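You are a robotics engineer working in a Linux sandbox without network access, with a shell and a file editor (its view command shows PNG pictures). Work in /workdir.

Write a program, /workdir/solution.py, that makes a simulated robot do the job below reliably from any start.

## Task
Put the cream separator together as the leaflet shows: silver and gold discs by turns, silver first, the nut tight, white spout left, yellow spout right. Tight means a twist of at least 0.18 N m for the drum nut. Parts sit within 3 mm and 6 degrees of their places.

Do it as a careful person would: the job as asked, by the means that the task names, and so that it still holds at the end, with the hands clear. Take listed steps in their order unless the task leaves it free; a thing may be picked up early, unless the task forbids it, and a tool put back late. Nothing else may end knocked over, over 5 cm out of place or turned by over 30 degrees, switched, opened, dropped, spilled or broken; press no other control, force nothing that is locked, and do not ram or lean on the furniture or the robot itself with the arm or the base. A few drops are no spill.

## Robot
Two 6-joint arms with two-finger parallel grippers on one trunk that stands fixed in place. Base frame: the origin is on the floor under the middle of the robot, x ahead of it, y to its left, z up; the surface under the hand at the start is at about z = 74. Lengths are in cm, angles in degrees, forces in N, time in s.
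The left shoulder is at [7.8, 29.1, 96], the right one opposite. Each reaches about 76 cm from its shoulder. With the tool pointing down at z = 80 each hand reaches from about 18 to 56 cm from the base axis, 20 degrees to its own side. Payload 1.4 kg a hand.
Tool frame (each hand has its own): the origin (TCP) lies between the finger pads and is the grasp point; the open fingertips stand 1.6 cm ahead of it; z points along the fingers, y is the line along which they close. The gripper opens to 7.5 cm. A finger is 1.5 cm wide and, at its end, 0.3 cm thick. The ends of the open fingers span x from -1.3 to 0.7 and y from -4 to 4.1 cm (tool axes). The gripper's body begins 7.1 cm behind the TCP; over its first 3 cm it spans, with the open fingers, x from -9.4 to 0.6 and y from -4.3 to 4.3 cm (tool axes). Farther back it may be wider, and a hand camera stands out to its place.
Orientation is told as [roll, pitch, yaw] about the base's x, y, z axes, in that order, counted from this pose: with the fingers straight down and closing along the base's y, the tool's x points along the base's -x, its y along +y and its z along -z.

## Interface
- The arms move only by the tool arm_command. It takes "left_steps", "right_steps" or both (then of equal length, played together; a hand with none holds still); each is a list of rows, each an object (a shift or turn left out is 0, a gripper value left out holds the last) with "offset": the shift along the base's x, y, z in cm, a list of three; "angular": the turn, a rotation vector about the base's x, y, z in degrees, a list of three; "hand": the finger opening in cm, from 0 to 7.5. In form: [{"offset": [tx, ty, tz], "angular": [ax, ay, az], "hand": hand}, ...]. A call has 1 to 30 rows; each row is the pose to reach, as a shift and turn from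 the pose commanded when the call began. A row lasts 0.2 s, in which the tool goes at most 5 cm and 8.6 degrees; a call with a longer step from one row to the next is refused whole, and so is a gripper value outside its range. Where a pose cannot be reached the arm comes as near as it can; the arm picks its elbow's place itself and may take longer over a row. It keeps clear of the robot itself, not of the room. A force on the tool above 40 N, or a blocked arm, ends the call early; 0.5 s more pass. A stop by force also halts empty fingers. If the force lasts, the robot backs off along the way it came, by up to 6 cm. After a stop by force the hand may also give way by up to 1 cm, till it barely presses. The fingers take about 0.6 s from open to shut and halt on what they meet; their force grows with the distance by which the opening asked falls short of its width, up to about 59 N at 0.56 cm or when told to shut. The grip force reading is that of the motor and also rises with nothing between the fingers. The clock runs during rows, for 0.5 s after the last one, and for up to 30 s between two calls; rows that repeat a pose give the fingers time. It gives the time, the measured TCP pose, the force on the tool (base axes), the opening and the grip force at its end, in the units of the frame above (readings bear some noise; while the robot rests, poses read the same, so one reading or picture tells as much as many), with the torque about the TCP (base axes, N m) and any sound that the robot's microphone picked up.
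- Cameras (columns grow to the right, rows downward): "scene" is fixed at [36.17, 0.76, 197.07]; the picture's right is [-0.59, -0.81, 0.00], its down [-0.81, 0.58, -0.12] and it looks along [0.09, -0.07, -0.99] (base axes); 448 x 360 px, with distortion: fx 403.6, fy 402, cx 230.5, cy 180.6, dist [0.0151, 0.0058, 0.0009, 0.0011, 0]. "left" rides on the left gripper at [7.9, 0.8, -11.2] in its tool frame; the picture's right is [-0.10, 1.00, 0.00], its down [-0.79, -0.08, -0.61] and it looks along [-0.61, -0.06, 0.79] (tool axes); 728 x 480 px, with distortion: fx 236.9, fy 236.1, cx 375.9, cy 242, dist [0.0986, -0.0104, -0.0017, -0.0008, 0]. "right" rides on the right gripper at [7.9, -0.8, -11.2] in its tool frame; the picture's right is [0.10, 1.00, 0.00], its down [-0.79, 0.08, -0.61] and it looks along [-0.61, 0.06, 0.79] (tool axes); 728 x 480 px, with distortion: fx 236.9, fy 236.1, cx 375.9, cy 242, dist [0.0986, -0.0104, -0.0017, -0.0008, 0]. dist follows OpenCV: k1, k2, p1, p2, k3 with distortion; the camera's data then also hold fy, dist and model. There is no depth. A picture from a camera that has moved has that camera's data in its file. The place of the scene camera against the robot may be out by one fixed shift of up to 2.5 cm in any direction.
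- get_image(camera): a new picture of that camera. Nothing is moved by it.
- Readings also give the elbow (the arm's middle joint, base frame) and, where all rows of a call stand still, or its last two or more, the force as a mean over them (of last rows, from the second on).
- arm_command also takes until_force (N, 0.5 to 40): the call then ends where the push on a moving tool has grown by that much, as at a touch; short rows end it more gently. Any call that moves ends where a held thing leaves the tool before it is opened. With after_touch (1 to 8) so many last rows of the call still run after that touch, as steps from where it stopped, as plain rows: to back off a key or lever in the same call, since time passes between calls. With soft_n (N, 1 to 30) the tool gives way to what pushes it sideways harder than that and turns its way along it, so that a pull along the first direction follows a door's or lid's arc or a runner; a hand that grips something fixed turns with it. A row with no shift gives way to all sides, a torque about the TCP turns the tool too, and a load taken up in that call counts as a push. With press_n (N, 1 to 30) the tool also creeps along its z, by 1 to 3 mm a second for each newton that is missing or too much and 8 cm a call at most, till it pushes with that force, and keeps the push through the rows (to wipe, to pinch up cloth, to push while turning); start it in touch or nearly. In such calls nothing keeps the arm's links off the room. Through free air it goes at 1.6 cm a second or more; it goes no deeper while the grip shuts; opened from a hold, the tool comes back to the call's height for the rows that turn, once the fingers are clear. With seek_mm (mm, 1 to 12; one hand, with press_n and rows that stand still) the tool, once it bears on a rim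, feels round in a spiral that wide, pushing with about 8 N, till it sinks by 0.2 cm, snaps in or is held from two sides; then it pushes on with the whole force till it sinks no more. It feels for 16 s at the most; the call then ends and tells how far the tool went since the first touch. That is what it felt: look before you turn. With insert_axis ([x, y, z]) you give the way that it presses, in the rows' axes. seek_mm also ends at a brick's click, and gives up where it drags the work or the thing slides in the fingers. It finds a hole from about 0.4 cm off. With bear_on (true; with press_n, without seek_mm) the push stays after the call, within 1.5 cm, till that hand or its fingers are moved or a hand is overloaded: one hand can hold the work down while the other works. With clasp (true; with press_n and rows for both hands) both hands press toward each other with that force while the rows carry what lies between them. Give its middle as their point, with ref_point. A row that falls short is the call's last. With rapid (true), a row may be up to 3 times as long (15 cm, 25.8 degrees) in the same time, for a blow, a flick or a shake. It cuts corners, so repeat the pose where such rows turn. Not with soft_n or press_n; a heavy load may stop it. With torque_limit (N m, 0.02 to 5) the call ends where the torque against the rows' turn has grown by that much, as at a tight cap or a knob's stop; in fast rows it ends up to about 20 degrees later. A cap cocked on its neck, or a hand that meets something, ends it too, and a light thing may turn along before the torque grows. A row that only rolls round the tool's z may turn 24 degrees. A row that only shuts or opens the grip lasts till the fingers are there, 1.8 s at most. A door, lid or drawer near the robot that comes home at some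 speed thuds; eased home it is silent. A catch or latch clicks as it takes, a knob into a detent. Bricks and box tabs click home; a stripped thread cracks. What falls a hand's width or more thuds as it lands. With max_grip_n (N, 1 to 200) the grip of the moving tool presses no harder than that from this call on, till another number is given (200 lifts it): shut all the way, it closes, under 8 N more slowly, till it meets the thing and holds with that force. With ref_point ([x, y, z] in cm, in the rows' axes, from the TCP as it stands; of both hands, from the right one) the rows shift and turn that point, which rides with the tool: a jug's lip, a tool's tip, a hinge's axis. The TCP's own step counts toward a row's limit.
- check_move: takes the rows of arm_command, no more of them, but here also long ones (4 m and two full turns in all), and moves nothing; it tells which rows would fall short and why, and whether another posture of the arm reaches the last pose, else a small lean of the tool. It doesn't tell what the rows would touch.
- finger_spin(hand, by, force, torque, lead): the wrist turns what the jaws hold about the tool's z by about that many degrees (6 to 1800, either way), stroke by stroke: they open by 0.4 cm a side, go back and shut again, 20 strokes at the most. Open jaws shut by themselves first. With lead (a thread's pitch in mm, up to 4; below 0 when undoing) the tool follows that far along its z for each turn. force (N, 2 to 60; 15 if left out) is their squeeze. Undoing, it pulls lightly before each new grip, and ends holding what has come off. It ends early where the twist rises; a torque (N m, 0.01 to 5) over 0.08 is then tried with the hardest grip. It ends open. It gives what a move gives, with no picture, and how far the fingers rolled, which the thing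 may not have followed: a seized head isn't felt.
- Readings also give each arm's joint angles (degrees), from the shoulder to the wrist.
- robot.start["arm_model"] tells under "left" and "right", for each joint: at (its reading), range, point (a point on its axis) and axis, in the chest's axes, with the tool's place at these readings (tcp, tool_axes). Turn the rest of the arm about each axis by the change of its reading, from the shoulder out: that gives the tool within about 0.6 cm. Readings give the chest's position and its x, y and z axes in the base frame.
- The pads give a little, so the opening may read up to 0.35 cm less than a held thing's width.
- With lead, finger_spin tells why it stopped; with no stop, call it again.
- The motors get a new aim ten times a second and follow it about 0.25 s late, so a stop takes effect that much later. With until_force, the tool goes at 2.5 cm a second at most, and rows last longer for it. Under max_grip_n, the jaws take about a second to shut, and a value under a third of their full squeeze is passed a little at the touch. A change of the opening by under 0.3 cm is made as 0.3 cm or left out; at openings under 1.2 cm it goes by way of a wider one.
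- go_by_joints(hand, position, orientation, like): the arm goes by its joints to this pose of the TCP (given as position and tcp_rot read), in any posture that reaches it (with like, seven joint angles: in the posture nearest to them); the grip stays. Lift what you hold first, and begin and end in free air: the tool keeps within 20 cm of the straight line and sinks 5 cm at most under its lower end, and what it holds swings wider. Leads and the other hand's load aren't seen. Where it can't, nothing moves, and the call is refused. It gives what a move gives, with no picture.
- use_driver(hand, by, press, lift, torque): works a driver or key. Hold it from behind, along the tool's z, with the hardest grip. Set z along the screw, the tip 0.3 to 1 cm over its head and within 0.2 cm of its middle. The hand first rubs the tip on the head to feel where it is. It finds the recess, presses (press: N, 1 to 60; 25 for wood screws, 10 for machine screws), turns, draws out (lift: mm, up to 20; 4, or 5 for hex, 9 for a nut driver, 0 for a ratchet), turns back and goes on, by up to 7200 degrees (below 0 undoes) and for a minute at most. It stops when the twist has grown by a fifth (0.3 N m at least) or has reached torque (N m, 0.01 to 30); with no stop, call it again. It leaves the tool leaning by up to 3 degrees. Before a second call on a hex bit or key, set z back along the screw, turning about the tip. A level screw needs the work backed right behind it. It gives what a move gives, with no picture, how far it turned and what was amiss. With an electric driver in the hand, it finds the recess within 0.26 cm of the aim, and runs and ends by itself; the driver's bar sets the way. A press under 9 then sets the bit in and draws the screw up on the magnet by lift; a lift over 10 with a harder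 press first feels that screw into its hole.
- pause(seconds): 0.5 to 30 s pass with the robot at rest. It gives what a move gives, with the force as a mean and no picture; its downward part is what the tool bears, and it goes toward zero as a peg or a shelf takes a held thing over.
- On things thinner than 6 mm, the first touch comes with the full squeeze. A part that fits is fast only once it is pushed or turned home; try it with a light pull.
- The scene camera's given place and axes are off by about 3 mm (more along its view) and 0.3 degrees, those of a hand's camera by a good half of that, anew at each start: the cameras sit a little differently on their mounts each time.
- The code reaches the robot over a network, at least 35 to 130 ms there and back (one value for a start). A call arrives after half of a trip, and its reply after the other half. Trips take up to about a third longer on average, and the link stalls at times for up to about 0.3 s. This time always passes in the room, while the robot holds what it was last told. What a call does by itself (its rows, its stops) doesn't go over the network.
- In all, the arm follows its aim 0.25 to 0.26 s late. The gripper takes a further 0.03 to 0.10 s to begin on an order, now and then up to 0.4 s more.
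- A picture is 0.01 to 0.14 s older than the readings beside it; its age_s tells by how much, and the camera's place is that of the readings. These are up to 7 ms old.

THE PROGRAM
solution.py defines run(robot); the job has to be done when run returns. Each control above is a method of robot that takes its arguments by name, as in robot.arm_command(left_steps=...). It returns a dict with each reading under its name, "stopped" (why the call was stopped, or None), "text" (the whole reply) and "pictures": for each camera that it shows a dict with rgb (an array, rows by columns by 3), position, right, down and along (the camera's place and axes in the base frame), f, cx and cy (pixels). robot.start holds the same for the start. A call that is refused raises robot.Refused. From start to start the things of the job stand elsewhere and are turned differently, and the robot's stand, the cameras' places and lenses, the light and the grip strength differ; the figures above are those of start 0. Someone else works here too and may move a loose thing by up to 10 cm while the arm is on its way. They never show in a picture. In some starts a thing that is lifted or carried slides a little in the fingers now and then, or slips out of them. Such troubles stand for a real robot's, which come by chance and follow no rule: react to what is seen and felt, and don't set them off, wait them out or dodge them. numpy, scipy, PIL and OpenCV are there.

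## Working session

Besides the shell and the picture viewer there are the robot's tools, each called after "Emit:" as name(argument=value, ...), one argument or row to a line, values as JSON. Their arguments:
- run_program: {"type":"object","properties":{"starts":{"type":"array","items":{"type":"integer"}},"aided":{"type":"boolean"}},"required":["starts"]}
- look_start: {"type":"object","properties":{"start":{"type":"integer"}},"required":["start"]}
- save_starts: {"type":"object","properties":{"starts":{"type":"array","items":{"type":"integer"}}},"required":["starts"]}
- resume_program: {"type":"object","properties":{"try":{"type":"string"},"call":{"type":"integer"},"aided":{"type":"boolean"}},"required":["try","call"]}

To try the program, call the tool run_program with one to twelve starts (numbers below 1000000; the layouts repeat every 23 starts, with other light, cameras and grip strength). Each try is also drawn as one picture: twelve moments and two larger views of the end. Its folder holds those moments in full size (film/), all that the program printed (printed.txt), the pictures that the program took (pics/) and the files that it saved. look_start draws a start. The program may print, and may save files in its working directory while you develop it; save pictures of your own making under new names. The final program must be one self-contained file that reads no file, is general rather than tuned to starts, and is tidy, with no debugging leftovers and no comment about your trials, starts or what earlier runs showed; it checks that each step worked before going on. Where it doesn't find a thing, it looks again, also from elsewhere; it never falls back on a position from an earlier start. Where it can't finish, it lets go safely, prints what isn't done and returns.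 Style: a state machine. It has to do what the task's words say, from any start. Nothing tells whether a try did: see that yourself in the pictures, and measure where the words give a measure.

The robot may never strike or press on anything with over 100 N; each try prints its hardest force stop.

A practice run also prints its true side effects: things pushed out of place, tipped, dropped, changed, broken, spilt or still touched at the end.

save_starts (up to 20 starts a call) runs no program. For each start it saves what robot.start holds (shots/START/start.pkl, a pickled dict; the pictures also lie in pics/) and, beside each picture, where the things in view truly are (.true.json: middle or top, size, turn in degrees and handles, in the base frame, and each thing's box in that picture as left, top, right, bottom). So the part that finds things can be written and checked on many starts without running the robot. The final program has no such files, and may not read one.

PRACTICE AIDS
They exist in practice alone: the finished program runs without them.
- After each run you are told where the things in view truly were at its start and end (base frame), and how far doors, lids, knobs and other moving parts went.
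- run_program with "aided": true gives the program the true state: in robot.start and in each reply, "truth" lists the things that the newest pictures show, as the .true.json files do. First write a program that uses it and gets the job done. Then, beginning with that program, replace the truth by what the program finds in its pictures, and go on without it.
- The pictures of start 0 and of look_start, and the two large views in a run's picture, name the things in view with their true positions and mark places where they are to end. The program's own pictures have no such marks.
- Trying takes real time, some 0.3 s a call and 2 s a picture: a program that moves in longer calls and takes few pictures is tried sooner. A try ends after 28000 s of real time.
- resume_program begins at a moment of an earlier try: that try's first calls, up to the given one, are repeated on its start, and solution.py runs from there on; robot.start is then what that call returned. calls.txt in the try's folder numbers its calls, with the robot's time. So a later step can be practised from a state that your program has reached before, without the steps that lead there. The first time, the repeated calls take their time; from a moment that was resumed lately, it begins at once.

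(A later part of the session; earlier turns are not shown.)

```bash
cd /workdir && ls && wc -l src/* && cat src/60_job*
```

```text
__pycache__
dev
old
pics
runs
shots
solution.py
src
start0
tmp
   115 src/00_head.py
   404 src/10_vision.py
   114 src/20_parts.py
   272 src/30_arm.py
   375 src/40_survey.py
   304 src/50_plan.py
   914 src/60_job.py
  2498 total


# ---------------------------------------------------------------- the job

# Where each hand first looks from: the TCP, and the tool's lean, its swing from straight outward and its roll.
SURVEY = {
    "left": [((32, -6, 93), 5, 0, 60), ((42, -1, 93), 10, 30, 60), ((56, 9, 94), 35, 0, 30), ((45, 11, 93), 5, -10, 90),
             ((50, 30, 93), 0, 20, 70), ((56, 36, 94), 25, 15, 0), ((45, 29, 93), 0, 0, 50), ((32, 18, 93), 5, 10, 20),
             ((34, 29, 93), 0, 30, -20), ((42, 30, 93), -5, 30, -50), ((52, -5, 94), 25, 10, -120), ((51, 11, 93), 5, 0, -110),
             ((52, 42, 93), 10, 20, -120), ((47, 37, 93), -5, -40, -70)],
    "right": [((34, -50, 94), 0, 10, 20), ((35, -43, 95), 5, 30, -10), ((52, -50, 94), 20, -30, -40), ((57, -28, 94), 15, 0, -100),
              ((55, -39, 94), 10, -40, -70), ((55, -31, 94), 5, 0, -110), ((51, -21, 93), 0, -30, -80), ((55, -49, 95), 35, -20, 100),
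              ((57, -58, 96), 30, 0, 110), ((50, -60, 94), 15, 20, 90), ((54, -39, 93), 5, 20, 90), ((49, -15, 93), 10, 10, 40)],
}
PATIENCE = 8        # how many troubles one step may bring before the job is given up


def aside(kind):
    """The step of setting a part down on a free place. A disc is let go before the fingertips under it touch."""
    return Step(kind, 0, LIFT, drop=0.9 * (PINCHES[kind].tip < 0))


def spout_rooms(bodies, margin):
    """The spaces that a hand had better keep out of, round the spouts of some bodies."""
    return [(Shape(POINT, rods=[(a, b, r + margin, 0)]), pose) for shape, pose in bodies for a, b, r, _ in shape.rods]


def proud(shape, pose, seat):
    """How far the highest side of a part's base stands over its seat."""
    return pose.p[2] - seat + min(shape.radius, 5.5) * np.hypot(*pose.axis[:2])


class Job:
    """The state machine. Each state is a method that returns the next one."""

    def __init__(self, robot):
        self.robot = robot
        self.arms = self.left, self.right = Arm(robot, "left"), Arm(robot, "right")
        self.arm = None             # the arm that is out; the other one is parked
        self.loose = []             # the parts on the table
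        self.stack = []             # the stand and the parts on it
        self.holders = []           # the pegs that the parts came on
        self.spots = []             # flat places where parts have stood
        self.lost = []              # parts that are no longer where they were
        self.jolted = []            # spouts that a falling part may have turned
        self.floor = None           # where the stand can be
        self.strokes = 0            # how often the stand was pulled
        self.plan = None            # the arm, the part and the grip of the next pick
        self.step = None            # where the part is to go, over ...
        self.axis = None            # ... this pose of the stand or of a spot,
        self.turn = 0               # ... turned by so much
        self.misses = 0             # how often the part in the hand has missed its seat
        self.trim = np.zeros(3)     # how far beside the axis the hand aims
        self.twists = []            # the wrist's torque after each stroke in which the nut turned freely
        self.tight = False
        self.troubles = Counter()   # by the height of the stack
        self.state = self.survey

    def run(self):
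        while self.state:
            try:
                self.state = self.state()
            except (Trouble, self.robot.Refused) as trouble:
                print(f"{self.state.__name__}: {trouble}")
                self.troubles[len(self.stack)] += 1
                self.state = self.recover if self.troubles[len(self.stack)] < PATIENCE + 6 else self.report

    # ---- getting about

    @property
    def stand(self):
        return self.stack[0]

    def things(self, *without):
        return [t for t in self.loose + self.stack if t not in without]

    def bodies(self, *without):
        return [t.body for t in self.things(*without)] + self.holders

    def seated(self, thing, reach):
        """A part as it would sit on the stack, if its turn has come and it was last within some reach of the axis."""
        steps = [step for step in STEPS[len(self.stack) - 1:][:1] if step.kind == thing.kind and self.over_stand(thing, reach)]
        return [Thing(thing.kind, Pose(self.stand.pose(UP * step.seat), spin(thing.pose.yaw))) for step in steps]

    def obstacles(self):
        """The bodies, and the room that a part may take up if it has fallen onto the stack."""
        fallen = [t for thing in self.lost for t in self.seated(thing, 5.5 + thing.shape.radius)]
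        return self.bodies() + [(t.shape, t.pose.shifted(rise * UP)) for t in fallen for rise in (0, 3)]

    def travel(self, arm, goal, hold=2):
        """Takes an arm to some readings; the other one makes room first."""
        if goal is None:
            raise NoWay(f"the {arm.hand} arm can't reach its goal")
        if self.arm not in (arm, None):
            self.park(self.arm)
        self.arm = arm
        if arm.adrift:
            arm.take_up()
        height = TALLEST + 3 if self.lost or not self.stack else 0
        stopped = arm.follow(plan_way(arm, goal, self.obstacles(), height), 2.2 if arm.load else 3.0, hold=hold)
        if stopped:
            raise Trouble(f"the {arm.hand} arm was stopped on its way: {stopped}")

    def park(self, arm):
        self.arm = arm
        self.travel(arm, arm.joints(Pose((28, 44 * arm.side, 103), tool_axes(32 * arm.side, 10))), 0)
        self.arm = None

    def withdraw(self, arm):
        """Draws the open fingers back from what they held, the clearest way that the arm can go."""
        tool, bodies, options = arm.pose, self.bodies(), []
        inward = -level(arm.outward(tool.p))
        for way in (-tool.axis, UP, unit(UP + inward), unit(UP + 2 * inward)):
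            goals = [arm.solve(tool.shifted(far * way), 2.5) for far in (1.5, 3, 5)]
            if all(q is not None for q in goals):
                options.append((min(0.2, *(gap(arm.balls(q), bodies) for q in goals)) - 0.01 * len(options), way))
        if options:
            arm.move(tool.shifted(5 * max(options, key=lambda option: option[0])[1]), 1.2, hold=2)

    # ---- looking

    def view_of(self, arm, thing, **how):
        """A picture of a thing from a good place."""
        points, hiders = thing.pose(thing.shape.landmarks), self.bodies(thing) if thing in self.loose else ()
        self.travel(arm, plan_vantage(arm, points, self.bodies(), 13 + 1.3 * thing.shape.extent, hiders=hiders, **how), 3)
        return arm.look()

    def overview(self, arm):
        """Pictures of an arm's side of the table, from other places after each trouble."""
        count = sum(self.troubles.values())
        for place, tilt, swing, roll in SURVEY[arm.hand]:
            place = place + min(count, 1) * (3 * level(140 * count) + UP)
            goal = arm.solve(Pose(place, tool_axes(arm.outward(place) + swing, tilt + 5 * (count % 3), roll)))
            if goal is not None and gap(arm.balls(goal), self.obstacles()) > 3:
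                with suppress(NoWay):
                    self.travel(arm, goal, 3)
                    yield arm.look()

    def nearest_arm(self, thing):
        return min(self.arms, key=lambda arm: np.linalg.norm(thing.pose.p - arm.points[0]))

    def relocate(self, thing, pose):
        """Notes a thing's new pose; the stand takes along what is on it."""
        change = pose * thing.pose.inverse()
        for part in self.stack if thing is self.stand else [thing]:
            part.pose = change * part.pose

    def measure(self, arm, thing, doubt, reach):
        """Measures a thing's place and turn anew from two sides. Returns whether it showed."""
        fits = []
        for swing in (-35, 35):
            with suppress(NoWay):
                fit = refit(self.view_of(arm, thing, swing=swing, rise=35), thing, self.things(), doubt, reach)
                fits += [fit] if fit else []
        if fits:
            seen = Thing(thing.kind, fuse(fits))
            if thing.shape.lines:
                find_turn([(fit.view, Pose(fit.pose.p, seen.pose.R)) for fit in fits], seen, self.things(thing))
                seen.pose = fuse([Fit(fit.view, [(thing.shape, Pose())], Pose(fit.pose.p, seen.pose.R), spread(0.3, 0.2, 0.3, 3),
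                                      fit.hiders, True) for fit in fits])
            self.relocate(thing, seen.pose)
        return bool(fits)

    def lose(self, thing, why):
        """Notes that a thing has to be looked for."""
        self.loose = [t for t in self.loose if t is not thing]
        self.stack = [t for t in self.stack if t is not thing or t.kind == "stand"]
        self.lost += [thing] * (thing not in self.lost)
        return Trouble(f"the {thing.kind} {why}")

    def sight_load(self, view):
        """Measures how the part sits in the hand."""
        arm, thing = view.arm, view.arm.load
        thing.pose = arm.pose * arm.hold
        pose = arm.holds() and held_pose(view, thing, self.stack)
        if not pose:
            raise Trouble(f"the {thing.kind} doesn't show in the hand")
        note('  in hand', (arm.pose.inverse() * pose).p - arm.hold.p, np.degrees(turn_vector((arm.pose.inverse() * pose).R @ arm.hold.R.T)), 'o %.2f' % arm.opening, level=1)
        thing.pose, arm.hold = pose, arm.pose.inverse() * pose

    def sight_stack(self, view, kinds, hiders=(), reach=0.0):
        """Where the stand is by the look of some parts of the stack, or None. The stack's parts are shifted there."""
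        back = self.stand.pose.inverse()
        seen = [t for t in self.stack if t.kind in kinds]
        hiders = [t.body for t in self.stack if t not in seen] + list(hiders)
        guesses = [self.stand.pose]
        for thing in seen if reach else ():
            others = hiders + [t.body for t in seen if t is not thing]
            guesses.append(self.stand.pose.shifted(align(view, *thing.body, reach, 0.5, others)[0].p - thing.pose.p))
        fit = max((Fit(view, [(t.shape, back * t.pose) for t in seen], guess, spread(0.5, 0.2, 0.3), hiders) for guess in guesses),
                  key=lambda f: f.match)
        note('  stack', fit.pose.p - self.stand.pose.p, 'lean %.1f m %.2f w %.0f' % (angle_between(UP, fit.pose.axis), fit.match, fit.weight), np.sqrt(np.diag(fit.doubt))[:3], level=1)
        if fit.match < 0.4:
            return None
        middle = seen[-1].pose(seen[-1].shape.middle)
        for thing in self.stack:
            thing.pose = thing.pose.shifted(((fit.pose * back)(middle) - middle) * [1, 1, 0])
        return fit.pose

    def sight_top(self, view, step):
        """The pose of the stack's newest part from the stand, or None if a picture doesn't show it, or not its spout."""
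        thing, doubt = self.stack[-1], spread(0.1, 0.4, 2, 4)
        axis = self.sight_stack(view, step.bases) or self.stand.pose
        guess, hiders = axis * self.stand.pose.inverse() * thing.pose, [t.body for t in self.stack[:-1]]
        fit = best_fit(view, thing.shape, turned_about(thing.shape, guess) + leaning(thing.shape, guess), doubt, hiders)
        if fit.match < 0.6:
            askew = best_fit(view, thing.shape, [guess], spread(0.5, 0.8, 8, 4), hiders, WIDE_BLURS)
            fit = askew if askew.match > fit.match + 0.08 else fit
        if thing.shape.rods:
            swung = Thing(thing.kind, fit.pose)
            if find_turn([(view, fit.pose)], swung, self.stack[:-1]) < 10:
                return None
            if abs(wrap(swung.pose.yaw - fit.pose.yaw)) > 4:
                fit = best_fit(view, thing.shape, [swung.pose], doubt, hiders)
        note('  top m %.2f w %.0f' % (fit.match, fit.weight), level=1)
        return axis.inverse() * fit.pose if fit.match > 0.45 else None

    # ---- states: finding the parts

    def survey(self):
        """Looks over the table, finds the parts and calibrates the arms on them."""
        views = []
        self.park(self.right)
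        for arm in self.arms:
            if arm.opening < 7.3:
                arm.grip(7.5)
            views += self.overview(arm)
            arm.find_fingers([view for view in views if view.arm is arm])
        things = work_out(self.arms, views)
        self.stack = [t for t in things if t.kind == "stand"]
        self.loose = [t for t in things if t.kind != "stand"]
        if not self.stack:
            self.loose = []
            raise Trouble("the stand wasn't found")
        self.holders = [(HOLDERS[t.kind], Pose([*t.pose.p[:2], REST[t.kind]])) for t in self.loose if t.kind in HOLDERS]
        self.spots = [t.home for t in things if t.home and t.shape.radius > 2.8]
        self.floor = Floor(views, self.stand)
        note('found', len(things), [(t.kind, t.pose.p.round(1).tolist(), round(angle_between(UP, t.pose.axis))) for t in things], level=1)
        return self.choose

    def search(self):
        """Looks for a part that is missing: round where it last was, then all over the table."""
        thing, views = self.lost[0], []
        known = self.loose if thing is self.stand else self.things()
        nearby = [(middle - 16, middle + 16) for middle in thing.pose.p[:2]]

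        def likelihood(guess):
            return confirm(views, guess, known) - 0.03 * guess.upturned

        for pictures, area in ((self.views_round(thing), nearby), (itertools.chain(*map(self.overview, self.arms)), WORK_AREA)):
            views += pictures
            finds = [t for ways in (standing, lying, on_its_head) for t in find(views, thing.kind, known, ways(thing.kind), area)]
            finds += [t for t in self.seated(thing, 2) if likelihood(t) > CLEAR]
            if views and area is nearby and max(map(likelihood, finds), default=0) < CLEAR:
                finds += [t for box in self.landings(thing) for t in find_askew(views, thing.kind, known, *box)]
            found = max(finds, key=likelihood, default=None)
            if found and confirm(views, found, known) > SHOWN:
                note('refound', found.kind, found.pose.p, found.pose.axis, 'from', thing.pose.p, 'm %.2f' % likelihood(found))
                return self.regain(thing, found.pose)
        self.lost.append(self.lost.pop(0))
        raise Trouble(f"the {thing.kind} wasn't found")

    def landings(self, thing):
        """Where a part may have come down, as boxes with the most that it may lean there: on the table and, if near, on the stack."""
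        if thing is self.stand:
            return []
        low, high = STEPS[0].seat, max(t.pose.p[2] + t.shape.height for t in self.stack) - TABLE
        on_table = np.r_[thing.pose.p[:2], TABLE + 1.6], (9, 9, 1.6), 180 if thing.kind in HEADS else 120
        on_stack = self.stand.pose(UP * (low + high) / 2), (4, 4, (high - low) / 2), 105
< truncated lines 289-632 >
...le
        for tries_left in reversed(range(4 if step.play else 1)):
            seen = self.sight().shifted(-middle)
            high, lean = proud(arm.load.shape, seen, step.seat), angle_between(UP, seen.axis)
            note('lowered', step.kind, seen.p - UP * step.seat, 'proud %.2f lean %.1f' % (high, lean), arm.force, level=1)
            if not tries_left or high > 1 or high < 0.35 and np.hypot(*seen.p[:2]) < 0.12 and lean < 1.5:
                break
            if tries_left < 3:
                self.trim -= 0.7 * seen.p * [1, 1, 0]
            arm.move(self.tool_for(step.seat + SLACK), 0.5, hold=1)
        return self.let_go if high < 0.45 and lean < 3 + 3 * (not step.play) else self.missed

    def missed(self):
        """Raises a part that has caught on a rim, to try again."""
        note('MISSED', self.step.kind, self.misses)
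        self.misses += 1
        self.lift(self.arm)
        return self.line_up

    def start_thread(self):
        """Feels the nut onto the spindle and gives it its first twist."""
        arm, step = self.arm, self.step
        arm.move(self.tool_for(step.entry + 0.2), 0.5)
        sunk = arm.seek()
        felt = (self.axis.inverse() * arm.pose)(arm.hold.p)
        note('  seek', sunk, felt, level=1)
        if not (0.3 < sunk < 0.9 and felt[2] < step.seat + 0.35 or felt[2] < step.seat + 0.05):
            return self.missed
        self.turn -= step.twist
        self.trim = felt * [1, 1, 0]
        arm.move(self.tool_for(felt[2] - 0.1), 1.0)
        return self.let_go

    def let_go(self):
        """Opens the fingers and draws the hand back."""
        arm, thing, step = self.arm, self.arm.load, self.step
        arm.follow([arm.q])
        thing.pose = (self.stand.pose if step.bases else self.axis) * Pose(UP * step.seat, spin(self.turn)) * step.posture
        arm.load = None
        (self.stack if step.bases else self.loose).append(thing)
        arm.grip(min(max(PINCHES[thing.kind].width, arm.opening) + 1.2, 7.5))
        self.withdraw(arm)
        return self.check if step.bases else self.check_aside

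    def check_aside(self):
        """Measures a part that was put aside; it may have rolled or settled."""
        thing = self.loose[-1]
        thing.failures = []
        if self.step.drop > LIFT or not self.measure(self.arm, thing, spread(0.5, 0.3, 3, 3), 1.0):
            raise self.lose(thing, "has come to rest elsewhere")
        return self.choose

    def check(self):
        """Looks whether the part sits where it belongs, from up to three places; if it doesn't, it is taken again."""
        arm, thing, step = self.arm, self.stack[-1], self.step
        good, bad = [], []
        for swing in (None, -30, 30):
            with suppress(NoWay):
                if seen := self.sight_top(arm.look() if swing is None else self.view_of(arm, thing, swing=swing), step):
                    off = 0 if step.turn is None else wrap(seen.yaw - step.turn, thing.shape.period)
                    note('placed', thing.kind, seen.p - UP * step.seat, 'lean %.1f off %.1f' % (angle_between(UP, seen.axis), off), level=1)
                    upright = np.hypot(*seen.axis[:2]) * max(thing.shape.height, 5) < 0.42
                    sits = upright and proud(thing.shape, seen, step.seat) < 0.4 and np.hypot(*seen.p[:2]) < 0.45
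                    (good if sits and abs(off) < (3 if step.turn else 12) else bad).append(seen)
            if len(good) >= step.looks:
                break
        if len(good) >= step.looks or good and not bad:
            shift = np.mean([seen.p for seen in good], 0) * [0.8, 0.8, 0] * step.play
            thing.pose = self.stand.pose * Pose(shift + UP * step.seat, spin(good[-1].yaw))
            return self.gauge if thing.kind in RINGS[2:] else self.choose
        if not bad:
            raise self.lose(thing, "doesn't show on the stack")
        thing.pose = self.stand.pose * bad[-1]
        self.loose.append(self.stack.pop())
        raise Trouble(f"the {thing.kind} doesn't sit right")

    def gauge(self):
        """Measures from two sides how far the rings are beside the stand's axis; the top one is taken again if that is too far."""
        rings, sights = [t for t in self.stack if t.kind in RINGS], []
        points = np.array([t.pose(5.8 * level(a) + 4 * UP) for t in [self.stand] + rings for a in range(0, 360, 60)])
        for swing in (0, -45, 45):
            with suppress(NoWay):
                self.travel(self.arm, plan_vantage(self.arm, points, self.bodies(), 21, swing, 20), 3)
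                view = self.arm.look()
                axis = self.sight_stack(view, ("stand",) + RINGS, reach=1.0)
                sights += [(view, axis)] * bool(axis)
        for ring, shift in zip(rings, ring_shifts(sights, self.stand, rings) if sights else ()):
            ring.pose = ring.pose.shifted(self.stand.pose.R @ shift)
        note('gauged', len(sights), *[self.stand.pose.inverse()(t.pose.p)[:2] for t in rings], level=1)
        if np.hypot(*self.stand.pose.inverse()(rings[-1].pose.p)[:2]) < 0.21 + 0.03 * self.troubles[len(self.stack) - 1]:
            return self.choose
        self.loose.append(self.stack.pop())
        raise Trouble(f"the {rings[-1].kind} sits beside the axis")

    def check_spout(self):
        """Measures the turn of a spout that may have been knocked."""
        ring = self.jolted[0]
        step, place = STEPS[self.stack.index(ring) - 1], ring.pose.p
        self.measure(self.left if step.turn > 0 else self.right, ring, spread(0.5, 0.3, 1, 4), 0.8)
        self.axis = Pose(ring.pose.p, spin(self.stand.pose.yaw + step.turn))
        ring.pose = Pose(place, spin(ring.pose.yaw))
        note('spout', ring.kind, 'off %.1f' % wrap(ring.pose.yaw - self.axis.yaw), self.axis.p - place)
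        if abs(wrap(ring.pose.yaw - self.axis.yaw)) > 3:
            return self.swing_spout
        self.jolted.pop(0)
        return self.choose

    def swing_spout(self):
        """Takes a spout lightly by its trough, and swings it back to its side."""
        ring, opening = self.jolted[0], 5.0
        poses = [Pose(self.axis.p, spin(yaw)) for yaw in self.axis.yaw + np.linspace(wrap(ring.pose.yaw - self.axis.yaw), 0, 6)]
        plan = plan_trough(self.arms, ring.shape, poses, opening, self.bodies(ring))
        if not plan:
            raise Trouble(f"no hand can swing the {ring.kind} spout back")
        arm, grip = plan
        self.troubles[len(self.stack)] += 1
        self.travel(arm, arm.solve(backed(poses[0] * grip, BACK_OFF)))
        arm.take_up()
        arm.grip(opening)
        arm.settle(backed(poses[0] * grip, 2.5))
        arm.move(poses[0] * grip, 0.3, until_force=12)
        arm.grip(0, 10)
        for pose in poses[1:]:
            arm.move(pose * grip, 0.3)
        ring.pose = Pose(ring.pose.p, self.axis.R)
        arm.grip(opening)
        self.withdraw(arm)
        return self.choose

    # ---- states: screwing the nut down

    def nut_tool(self, azimuth, over=0.0):
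        """The tool's pose for a grip on the nut."""
        _, tilt, _ = self.plan
        return self.axis * Pose(UP * (self.nut_height + over)) * grip_pose(PINCHES["nut"], azimuth, tilt, 1)

    @property
    def nut_height(self):
        return self.stack[-1].pose.p[2] - self.stand.pose.p[2]

    def sight_nut(self, reach=0.0):
        """Measures where the spindle is, and how far down the nut is on it."""
        view, nut = self.arm.look(), self.stack[-1]
        self.axis = self.sight_stack(view, ("hood",), reach=reach)
        if not self.axis:
            raise self.lose(self.stand, "isn't where it was")
        guess = self.axis * self.stand.pose.inverse() * nut.pose
        fit = Fit(view, [(nut.shape, Pose())], guess, spread(0.04, 0.3, 0.5), [t.body for t in self.stack[:-1]])
        if fit.match > 0.45:
            nut.pose = self.stand.pose * Pose(UP * max(self.axis.inverse()(fit.pose.p)[2], NUT_SEAT))
        note('  nut', self.axis.inverse()(fit.pose.p), fit.match, level=1)

    def reach_nut(self):
        """Brings the open fingers of the hand that can turn it best round the nut."""
        self.axis = self.stand.pose
        self.plan = plan_turning(self.arms, self.axis, self.bodies(self.stack[-1]))
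        if not self.plan:
            raise Trouble("no hand can turn the nut")
        arm, _, azimuths = self.plan
        note('turning', arm.hand, self.plan[1], azimuths[0], azimuths[-1], level=1)
        self.travel(arm, arm.solve(self.nut_tool(azimuths[0], 2.5), 2.5))
        arm.take_up()
        arm.grip(PINCHES["nut"].opening)
        self.sight_nut(0.8)
        arm.settle(self.nut_tool(azimuths[0], 1.6))
        return self.run_down

    def sweep(self, azimuths):
        """Turns the hand about the spindle."""
        tools = [self.nut_tool(azimuth) for azimuth in azimuths]
        stopped = self.arm.follow([q for a, b in zip([self.arm.pose] + tools, tools) for q in self.arm.line(b, a)[-1:]], 4.0, hold=1)
        if stopped:
            raise Trouble(f"the hand was stopped at the nut: {stopped}")

    def grip_nut(self, force):
        arm, _, azimuths = self.plan
        self.sight_nut()
        arm.settle(self.nut_tool(azimuths[0]))
        arm.grip(0, force)
        if abs(arm.opening - PINCHES["nut"].width + 0.05) > 0.3:
            raise Trouble(f"the fingers shut to {arm.opening:.1f} cm on the nut")

    def loose_nut(self):
        """Lets the nut go, and takes the hand back for the next stroke."""
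        arm, _, azimuths = self.plan
        arm.follow([arm.q])
        arm.grip(PINCHES["nut"].opening)
        self.sweep([a for a in azimuths[::-1] if wrap(a - (self.axis.inverse() * arm.pose).yaw + 180) > 0] or azimuths[:1])

    def run_down(self):
        """One stroke with a light grip, which slides on the nut once it bears on the hood."""
        arm, _, azimuths = self.plan
        if len(self.twists) * (azimuths[0] - azimuths[-1]) > 12 * 360:
            raise self.lose(self.stack[-1], "doesn't run down its thread")
        self.grip_nut(22)
        self.sweep(azimuths[1:])
        twist = arm.torque[2]
        note('  stroke', len(self.twists), 'T %.2f h %.2f' % (twist, self.nut_height), arm.force, arm.opening, level=1)
        bears = len(self.twists) > 1 and twist > np.median(self.twists) + 0.12
        self.twists.append(twist)
        self.loose_nut()
        return self.tighten if bears or self.nut_height < NUT_SEAT + 0.03 else self.run_down

    def tighten(self):
        """One stroke in small steps with the hardest grip, till the twist is well over what is asked."""
        arm, _, azimuths = self.plan
        self.grip_nut(200)
        azimuth, twist = azimuths[0], 0.0
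        while azimuth > azimuths[-1] and twist < NUT_TORQUE:
            azimuth -= 2 if twist > 0.1 else 5
            self.sweep([azimuth])
            twist = arm.torque[2] - np.median(self.twists)
            note('  tighten', azimuth, twist, arm.force, arm.opening, level=1)
        self.loose_nut()
        if twist < NUT_TORQUE:
            return self.run_down
        self.sight_nut()
        if self.nut_height > NUT_SEAT + 0.3:
            raise Trouble("the nut is stiff before it is down")
        note('tight', len(self.twists), 'strokes, free %.2f, twist %.2f, h %.2f' % (np.median(self.twists), twist, self.nut_height))
        self.tight = True
        self.withdraw(arm)
        return self.choose

    # ---- states: troubles and the end

    def recover(self):
        """After a trouble: sees to what the hand still holds, or else opens it and gets it clear."""
        arm, count = self.arm, self.troubles[len(self.stack)]
        dropped = arm and arm.load
        if arm and arm.holds():
            if count < 3 and self.step.bases and self.misses < 5 and not self.lost:
                return self.try_again
            return self.put_aside if count < PATIENCE + 2 else self.set_down
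        if dropped:
            dropped.pose, arm.load = arm.pose * arm.hold, None
            self.lost.append(dropped)
            if self.over_stand(dropped, 13.5 + dropped.shape.radius):
                self.jolted = [t for t in self.stack[1:] if t.shape.rods]
        if arm:
            arm.follow([arm.q])
            arm.grip(min(arm.opening + 1.5, 7.5))
            if dropped or gap(arm.balls(arm.q), self.bodies()) < 2.5:
                self.withdraw(arm)
        return self.choose

    def try_again(self):
        """Raises the part in the hand well clear, and looks how it is held before it is brought anew."""
        arm = self.arm
        self.lift(arm)
        with suppress(NoWay):
            arm.move(arm.pose.shifted(3 * UP), hold=2)
        self.sight_load(arm.look())
        return self.carry

    def put_aside(self):
        """Takes the part in the hand back to where it was found, or to a free place, to be gripped anew."""
        arm, thing = self.arm, self.arm.load
        self.lift(arm)
        self.step = aside(thing.kind)
        for self.axis in self.places_for(thing):
            if plan_setting(arm, self.step, arm.hold, self.axis, self.bodies()):
                self.misses = 0
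                return self.carry
        return self.set_down

    def places_for(self, thing):
        """Where the part in the hand may be put down, the best first."""
        free = thing.home and not any(t.overlaps(thing.shape, thing.home) for t in self.things())
        return [thing.home] * bool(free) + self.free_spots(thing)

    def set_down(self):
        """Takes the part over a free place at the lean at which it is held, lowers it till it touches, and lets it go."""
        arm, thing = self.arm, self.arm.load
        for spot, swing in itertools.product(self.places_for(thing), (0, -30, 30, -60, 60)):
            tool = arm.pose.turned(spin(arm.outward(spot.p) - arm.outward(arm.pose.p) + swing), arm.pose.p)
            tool = spot * thing.shape.laid(tool.R @ arm.hold.R) * arm.hold.inverse()
            if ease(arm, [tool, tool.shifted((LIFT + 1) * UP)], arm.opening, []):
                with suppress(NoWay):
                    self.travel(arm, arm.solve(tool.shifted((LIFT + 1) * UP)))
                    break
        arm.glide(arm.pose.shifted((TABLE - 0.5 - self.footing(arm)[2]) * UP), 0.5, until_force=7)
        thing.pose, arm.load = arm.pose * arm.hold, None
        self.lost.append(thing)
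        return self.recover

    def finish(self):
        """Takes the hands clear."""
        if self.arm:
            self.park(self.arm)
        return self.report

    def report(self):
        """Says what isn't done."""
        left = [step.kind for step in STEPS[max(len(self.stack) - 1, 0):]] + ["tightening the nut"] * (not self.tight)
        left += [f"lining up the {ring.kind} spout again" for ring in self.jolted]
        print("Not done: " + ", ".join(left) if left else "The cream separator is put together.")
        return None


def run(robot):
    Job(robot).run()
```

```bash
cd /workdir && sed -n 285,635p src/60_job.py
```

```text
            for points, *place in sights:
                with suppress(NoWay):
                    self.travel(arm, plan_vantage(arm, np.array(points), self.obstacles(), *place, TALLEST, self.bodies()), 3)
                    yield arm.look()

    def regain(self, thing, pose):
        """Measures a part that was found again, and returns the next state; it may have fallen onto its seat."""
        self.lost.remove(thing)
        if thing is not self.stand:
            self.loose.append(thing)
        self.relocate(thing, Pose(pose.p, turn_onto(thing.pose.axis, pose.axis) @ thing.pose.R))
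        arms = sorted(self.arms, key=lambda arm: arm is not self.nearest_arm(thing))
        if not any(self.measure(arm, thing, spread(0.5, 0.5, 2, 2), 0.8) for arm in arms):
            raise self.lose(thing, "doesn't show from nearby")
        self.step = STEPS[len(self.stack) - 1]
        seat = self.stand.pose(UP * self.step.seat)
        if thing.kind != self.step.kind or np.linalg.norm(thing.pose.p - seat) > 0.6:
            return self.choose
        thing.pose = Pose(seat, turn_onto(thing.pose.axis, UP) @ thing.pose.R)
        self.stack.append(self.loose.pop())
        return self.check

    def choose(self):
        """Decides what comes next, and how the part is to be gripped."""
        if self.troubles[len(self.stack)] >= PATIENCE or len(self.stack) > len(STEPS):
            return self.finish
        if self.lost:
            return self.search
        if not self.stack:
            return self.survey
        if self.floor:
            return self.move_stand
        if self.jolted and not any(map(self.over_stand, self.loose)):
            return self.check_spout
        if self.stack[-1].kind == "nut" and not self.tight:
            return self.reach_nut
        step = STEPS[len(self.stack) - 1]
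        parts = [t for t in self.loose if t.kind == step.kind]
        parts = list(filter(self.over_stand, parts)) or parts
        if not parts:
            self.lost.append(Thing(step.kind, Pose()))
            return self.search
        if any(self.plan_shift(*shut_in) for shut_in in self.shut_in_by(step)):
            return self.pick
        self.step, self.axis = step, self.stand.pose
        margins = spout_rooms([t.body for t in self.stack[1:]], 1.1)
        self.plan = margins and self.plan_pick(parts, step, self.axis, margins) or self.plan_pick(parts, step, self.axis)
        if self.plan or any(self.plan_tip(t) or self.plan_shift(t, step) or self.plan_swing(t, step) for t in parts):
            return self.pick
        raise self.lose(parts[0], "can't be gripped where it was seen")

    def plan_pick(self, parts, step, axis, coming=(), gone=()):
        """The arm, the part and the grip with which to do a step, or None; some bodies may be yet to come, some things gone."""
        def rank(pair):
            """The nearest part comes first, unless one lies askew, for that may lie on another."""
            return pair[1].pose.axis[2] > 0.95, np.linalg.norm(pair[1].pose.p - pair[0].points[0])

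        for arm, thing in sorted(itertools.product(self.arms, parts), key=rank):
            grip = plan_grip(arm, thing, step, axis, self.bodies(thing, *gone) + list(coming))
            if grip:
                return arm, thing, grip
        return None

    def shut_in_by(self, step):
        """The parts that no hand could take well clear of the spouts after a step, each with its step and the bodies to come."""
        for later in STEPS[len(self.stack):] if SHAPES[step.kind].radius > 5 else ():
            coming = [(SHAPES[s.kind], self.stand.pose * Pose(UP * s.seat, spin(s.turn or 0)))
                      for s in STEPS[len(self.stack) - 1:STEPS.index(later)] if s.kind != "float"]
            coming += spout_rooms(coming, 3.5)
            for thing in [t for t in self.loose if t.kind == later.kind and np.linalg.norm(t.pose.p - self.stand.pose.p) < 30]:
                gone = [t for t in self.loose if t.kind in [s.kind for s in STEPS[:STEPS.index(later)]]]
                if not self.plan_pick([thing], later, self.stand.pose, coming, gone):
                    yield thing, later, coming

    def fits(self, thing, pose):
        """Whether a part would be well clear of the others in some pose."""
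        inside = any(t.overlaps(thing.shape, pose) for t in self.things(thing))
        return not inside and gap(placed(thing.shape.balls, pose.shifted(UP)), self.bodies(thing), 0) > 1.0

    def free_spots(self, thing):
        """The flat places where a part could stand; first those that are near and in easy reach."""
        spots = [spot for spot in self.spots if self.fits(thing, spot)]
        shoulder = self.nearest_arm(thing).points[0]
        return sorted(spots, key=lambda spot: np.linalg.norm(spot.p - thing.pose.p) + 2 * max(np.linalg.norm(spot.p - shoulder), 50))

    def plan_shift(self, thing, step, coming=()):
        """Plans to move a part to a spot from which it can be taken for its step. Returns whether there is one."""
        for spot in self.free_spots(thing) if thing.kind not in HOLDERS else ():
            if self.plan_pick([Thing(thing.kind, spot)], step, self.stand.pose, coming, [thing]):
                self.step, self.axis = aside(thing.kind), spot
                self.plan = self.plan_pick([thing], self.step, spot)
                if self.plan:
                    return True
        return False

    def plan_roll(self, thing, lean, drop, spots):
        """Plans to turn a toppled part to some lean, and to let it go over a spot. Returns whether that can be done."""
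        for spot, arm, swing in itertools.product(spots, self.arms, (0, -30, 30, -60, 60)):
            axis = turn(np.radians(lean) * level(arm.outward(thing.pose.p) + swing - 90)) @ UP
            posture = thing.shape.laid(turn_onto(thing.pose.axis, axis) @ thing.pose.R)
            self.step, self.axis = Step(thing.kind, 0, max(LIFT, drop), drop=drop, tilt=180, posture=posture), spot
            self.plan = self.plan_pick([thing], self.step._replace(drop=0.9 * drop), spot)
            if self.plan:
                return True
        return False

    def plan_tip(self, thing):
        """Plans to turn a part from its head onto its side, or so far that it tips upright when it is let go.

        Where the hand has no room for that, the part is first moved to a free spot. Returns whether either can be done."""
        lean, spots = HEADS.get(thing.kind, 180), self.free_spots(thing)[:3]
        if angle_between(UP, thing.pose.axis) < lean + 30:
            return False
        pegs = [pose.p for shape, pose in self.holders if shape is PEG]
        amid = [Pose([*(a + b)[:2] / 2, TRAY]) for a, b in itertools.combinations(pegs, 2) if 11 < np.linalg.norm(a - b) < 14]
        landings = spots + [spot for spot in amid if self.fits(thing, spot)][:6]

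        def tips(part):
            return any(self.plan_roll(part, lean, drop, landings) for drop in ((4.2, 5.5) if lean < 90 else (0,)))

        moved = thing.shape.laid(turn(np.pi * level(0)))
        return tips(thing) or any(tips(Thing(thing.kind, spot * moved)) and self.plan_roll(thing, 178, 0, [spot]) for spot in spots)

    def plan_swing(self, thing, step):
        """Plans to lay a toppled part down the other way round, so that it can be righted. Returns whether that can be done."""
        posture = thing.shape.laid(thing.pose.R)
        for spot, way in itertools.product(self.free_spots(thing) if thing.toppled else (), (180, 150, -150, 120, -120, 105, -105, 90, -90)):
            angle = self.nearest_arm(Thing(thing.kind, spot)).outward(spot.p) + way - heading(posture.axis)
            laid = Thing(thing.kind, spot * Pose(R=spin(angle)) * posture)
            self.step, self.axis = aside(thing.kind)._replace(turn=angle, tilt=180, posture=posture), spot
            self.plan = self.fits(thing, laid.pose) and self.plan_pick([thing], self.step, spot)
            onward = (step, self.stand.pose) if thing.kind in HOLDERS else (aside(thing.kind), spot)
            if self.plan and self.plan_pick([laid], *onward, gone=[thing]):
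                return True
        return False

    # ---- states: bringing the stand within reach

    def move_stand(self):
        """Pulls the stand by its rim toward the place that both hands reach, with the crank at the back."""
        stand, pinch, stroke = self.stand, PINCHES["stand"], None
        stand.pose = Pose(stand.pose.p, spin(stand.pose.yaw))
        self.strokes += 1
        there = np.linalg.norm(stand.pose.p[:2] - self.floor.goal) < 1.2 + 0.2 * self.strokes
        if not (there and abs(stand.pose.yaw) < 2 + 0.1 * self.strokes) and self.strokes < 16:
            self.floor.chart(self.bodies(stand))
            stroke = plan_stroke(self.arms, self.floor, stand, self.bodies(stand))
        if not stroke:
            note('stand at', stand.pose.p, stand.pose.yaw, 'goal', self.floor.goal, 'strokes', self.strokes - 1)
            self.floor = None
            return self.choose
        arm, grip, poses = stroke
        note('stroke', arm.hand, stand.pose.p, stand.pose.yaw, '->', poses[-1].p, poses[-1].yaw, 'tilt', angle_between(-UP, grip.axis), level=1)
        self.reach_for(arm, stand, grip)
        arm.grip(0, pinch.force)
        self.drag(arm, poses)
        arm.grip(pinch.opening)
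        self.withdraw(arm)
        if not self.measure(arm, stand, spread(1.5, 0.2, 0.5), 3.0):
            raise self.lose(stand, "isn't where it was pulled to")
        note('stand', stand.pose.p, stand.pose.yaw, level=1)
        return self.move_stand

    def drag(self, arm, poses):
        """Draws the pinched stand through some poses. The pull grows with the lag; it lifts a little and holds the stand upright."""
        hold, pull, lift = poses[0].inverse() * arm.pose, np.zeros(3), 6.0
        swing = wrap(poses[-1].yaw - poses[0].yaw)
        stride = int(np.clip(1.2 / np.linalg.norm((poses[1] * hold).p - (poses[0] * hold).p), 1, 4))
        tools = [pose * hold for pose in poses[::stride]]
        tools[-1] = poses[-1] * Pose(R=spin(np.sign(swing) * max(3.5 - abs(swing) / 12, 0))) * hold
        for i in range(1, len(tools) + 3):
            last = min(i, len(tools) - 1)
            force = pull + 8 * unit(tools[last].p - tools[last - 1].p)
            if arm.follow(arm.line(tools[last])[-1:], 1.0, np.r_[force + lift * UP, cross(-3 * UP, force)]):
                break
            miss = (tools[last].p - arm.pose.p) * [1, 1, 0]
            note('  miss', tools[last].p - arm.pose.p, np.degrees(turn_vector(tools[last].R @ arm.pose.R.T)), 'F', arm.force, force, lift, arm.opening, level=1)
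            moved = arm.pose * hold.inverse()
            upright = Pose(poses[0].p, spin(moved.yaw))
            self.stand.pose = upright.shifted((arm.pose.p - (upright * hold).p + 6 * (UP - moved.axis)) * [1, 1, 0])
            if i >= len(tools) - 1 and np.linalg.norm(miss) < 0.5:
                break
            pull += 3 * miss
            pull *= min(1, 13 / (np.linalg.norm(pull) + 1e-6))
            lift = np.clip(lift + 0.5 * (arm.force[2] + 5), 0, 20)
        arm.glide(self.stand.pose * hold, 0.6)
        note('by hand', self.stand.pose.p, self.stand.pose.yaw, level=1)

    # ---- states: moving a part

    def reach_for(self, arm, thing, grip):
        """Brings the open fingers round a thing, looking at it on the way."""
        self.travel(arm, arm.solve(backed(thing.pose * grip, BACK_OFF), 2.5))
        arm.take_up()
        arm.grip(thing.pinch.opening)
        for back, reach in ((2.8, 1.2), (0, 0)):
            fit = refit(arm.look(), thing, self.things(), spread(0.6, 0.15, 1.5, 2), reach, True)
            if not fit:
                raise self.lose(thing, "isn't where it was")
            note('  seen', thing.kind, fit.pose.p - thing.pose.p, 'm %.2f' % fit.match, 'lean %.1f' % angle_between(fit.pose.axis, UP), level=1)
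            thing.pose = fit.pose
            if back:
                arm.settle(backed(thing.pose * grip, back), 0.15)
        for _ in range(2):
            stopped = arm.glide(thing.pose * grip, 0.3, until_force=12)
            miss = arm.pose.p - (thing.pose * grip).p
            note('  at grip', miss, stopped, level=1)
            if stopped or abs(miss @ arm.pose.R[:, 1]) < 0.15 and np.linalg.norm(miss) < 0.3:
                break
        if stopped or np.linalg.norm(miss) > 0.5:
            raise Trouble(f"the fingers didn't get round the {thing.kind}")
        if thing.lies_flat:
            arm.glide(arm.pose.shifted(-1.2 * UP), 0.2, until_force=5)

    def pick(self):
        """Takes the part and lifts it."""
        arm, thing, grip = self.plan
        note('pick', thing.kind, arm.hand, thing.pose.p, 'tilt', angle_between(-UP, grip.axis), '' if self.step.bases else 'ASIDE', level=1)
        pinch = thing.pinch
        thing.failures.append((thing.pose * grip).R)
        self.reach_for(arm, thing, grip)
        hold = arm.pose.inverse() * thing.pose
        arm.grip(0, pinch.force)
        note('  width', arm.opening, level=1)
        if arm.squeeze < 4 or not max(pinch.width - 0.45, 0.1) < arm.opening < pinch.width + (0.9 if pinch.offset else 0.25):
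            raise Trouble(f"the fingers shut to {arm.opening:.1f} cm on the {thing.kind}")
        self.loose.remove(thing)
        arm.load, arm.hold, self.misses = thing, hold.shifted([0, grip.inverse().p[1] - hold.p[1], 0]), 0
        self.lift(arm)
        self.sight_load(arm.look())
        return self.carry

    def lift(self, arm):
        """Raises the part straight up, clear of the pegs or of the stack."""
        place = self.stand.pose.inverse()(self.footing(arm))
        clear = STEPS[len(self.stack) - 1].entry + HOVER if np.hypot(*place[:2]) < 4 else LIFT + max(REST[arm.load.kind], TRAY) - TABLE
        if place[2] < clear:
            arm.move(arm.pose.shifted((clear - place[2]) * UP), 0.7)
            arm.move(arm.pose.shifted(0.3 * UP), hold=2)

    @staticmethod
    def footing(arm):
        """The point under the middle of the part in the hand that is level with its lowest point."""
        pose = arm.pose * arm.hold
        return pose.p - arm.load.shape.laid(pose.R).p

    def tool_for(self, height):
        """The tool's pose that holds the part on the axis at some height."""
        return self.axis * Pose(self.trim + UP * height, spin(self.turn)) * self.step.posture * self.arm.hold.inverse()

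    def carry(self):
        """Brings the part over its place."""
        arm, step = self.arm, self.step
        if step.bases:
            self.axis = self.stand.pose
        setting = plan_setting(arm, step, arm.hold, self.axis, self.bodies())
        if not setting:
            raise Trouble(f"the {step.kind} can't be set down as it is held")
        self.turn, self.trim = setting[1], np.zeros(3)
        self.travel(arm, arm.solve(self.tool_for(step.entry + HOVER), 2.5))
        arm.take_up()
        return self.line_up

    def sight(self, reach=0.0):
        """The pose of the part in the hand from the stack's axis, by one picture."""
        view = self.arm.look()
        self.sight_load(view)
        hiders = [self.arm.load.body]
        axis = self.sight_stack(view, self.step.bases, hiders, reach) or self.sight_stack(view, self.step.bases, hiders, 3.0)
        if not axis:
            raise self.lose(self.stand, "isn't where it was")
        self.axis = axis
        return axis.inverse() * self.arm.load.pose

    def aim(self, height, reach=0.0):
        """Corrects the hand until the part is seen on the stack's axis."""
        for attempt in range(4):
            seen = self.sight(0.0 if attempt else reach)
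            note('  lined', seen.p - UP * height, 'lean', angle_between(UP, seen.axis), level=1)
            self.arm.settle(self.tool_for(height), point=self.arm.hold.p)
            if np.hypot(*seen.p[:2]) < 0.3 and angle_between(UP, seen.axis) < 2.5:
                return

    def line_up(self):
        """Lines the part up over the stack; after misses, a little to one side."""
        if self.misses > 4:
            raise Trouble(f"the {self.step.kind} doesn't go onto its seat")
        self.trim = 0.08 * max(self.misses, 2) * (self.misses > (0 if self.step.twist else 1)) * level(140 * self.misses)
        if self.step.bases:
            self.aim(self.step.entry + HOVER, 0.7)
        else:
            self.sight_load(self.arm.look())
            self.arm.settle(self.tool_for(self.step.entry + HOVER), point=self.arm.hold.p)
        return self.start_thread if self.step.twist else self.lower

    def descend(self, height, end, stride):
        """Lowers the part between two heights till it bears on something. Returns the height that it got to."""
        arm, reached = self.arm, height
        for height in np.linspace(height, end, int(np.ceil((height - end) / stride)) + 1)[1:]:
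            arm.move(self.tool_for(height), 0.5)
            reached = (self.axis.inverse() * arm.pose * arm.hold * self.step.posture.inverse()).p[2]
            note('  low %.2f' % height, (self.axis.inverse() * arm.pose)(arm.hold.p), arm.force, level=1)
            if arm.force[2] > 6 - WEIGHTS.get(self.step.kind, 0) / 2 or reached - height > 0.8:
                break
        return reached

    def lower(self):
        """Lowers the part onto its seat, and makes sure that it hasn't caught on the way."""
        step = self.step
        height, near = step.entry + HOVER, step.seat + (step.drop or 1.5)
        if step.drop or step.bases and height > near + 2:
            height = self.descend(height, near, 1.2)
            if height > near + 0.6:
                return self.missed
            if step.drop:
                return self.let_go
            self.aim(near)
        reached = self.descend(height, step.seat + (SLACK if step.play else -0.7), 0.45)
        note('  felt %.2f' % (reached - step.seat), level=1)
        if not step.bases and reached > 2.2:
            self.spots = [spot for spot in self.spots if spot is not self.axis]
            raise Trouble(f"something is in the way of the {step.kind}")
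        return self.centre if step.bases else self.let_go

    def centre(self):
        """Looks whether the part is down; one with play is first brought to the middle of its seat."""
        arm, step = self.arm, self.step
        middle = -SPRING * WEIGHTS.get(step.kind, 0) * level(arm.outward(self.axis.p) - self.axis.yaw)
        self.trim = self.trim + middle
        for tries_left in reversed(range(4 if step.play else 1)):
            seen = self.sight().shifted(-middle)
            high, lean = proud(arm.load.shape, seen, step.seat), angle_between(UP, seen.axis)
            note('lowered', step.kind, seen.p - UP * step.seat, 'proud %.2f lean %.1f' % (high, lean), arm.force, level=1)
            if not tries_left or high > 1 or high < 0.35 and np.hypot(*seen.p[:2]) < 0.12 and lean < 1.5:
                break
            if tries_left < 3:
                self.trim -= 0.7 * seen.p * [1, 1, 0]
            arm.move(self.tool_for(step.seat + SLACK), 0.5, hold=1)
        return self.let_go if high < 0.45 and lean < 3 + 3 * (not step.play) else self.missed

    def missed(self):
        """Raises a part that has caught on a rim, to try again."""
        note('MISSED', self.step.kind, self.misses)
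        self.misses += 1
        self.lift(self.arm)
        return self.line_up

    def start_thread(self):
        """Feels the nut onto the spindle and gives it its first twist."""
        arm, step = self.arm, self.step
        arm.move(self.tool_for(step.entry + 0.2), 0.5)
```

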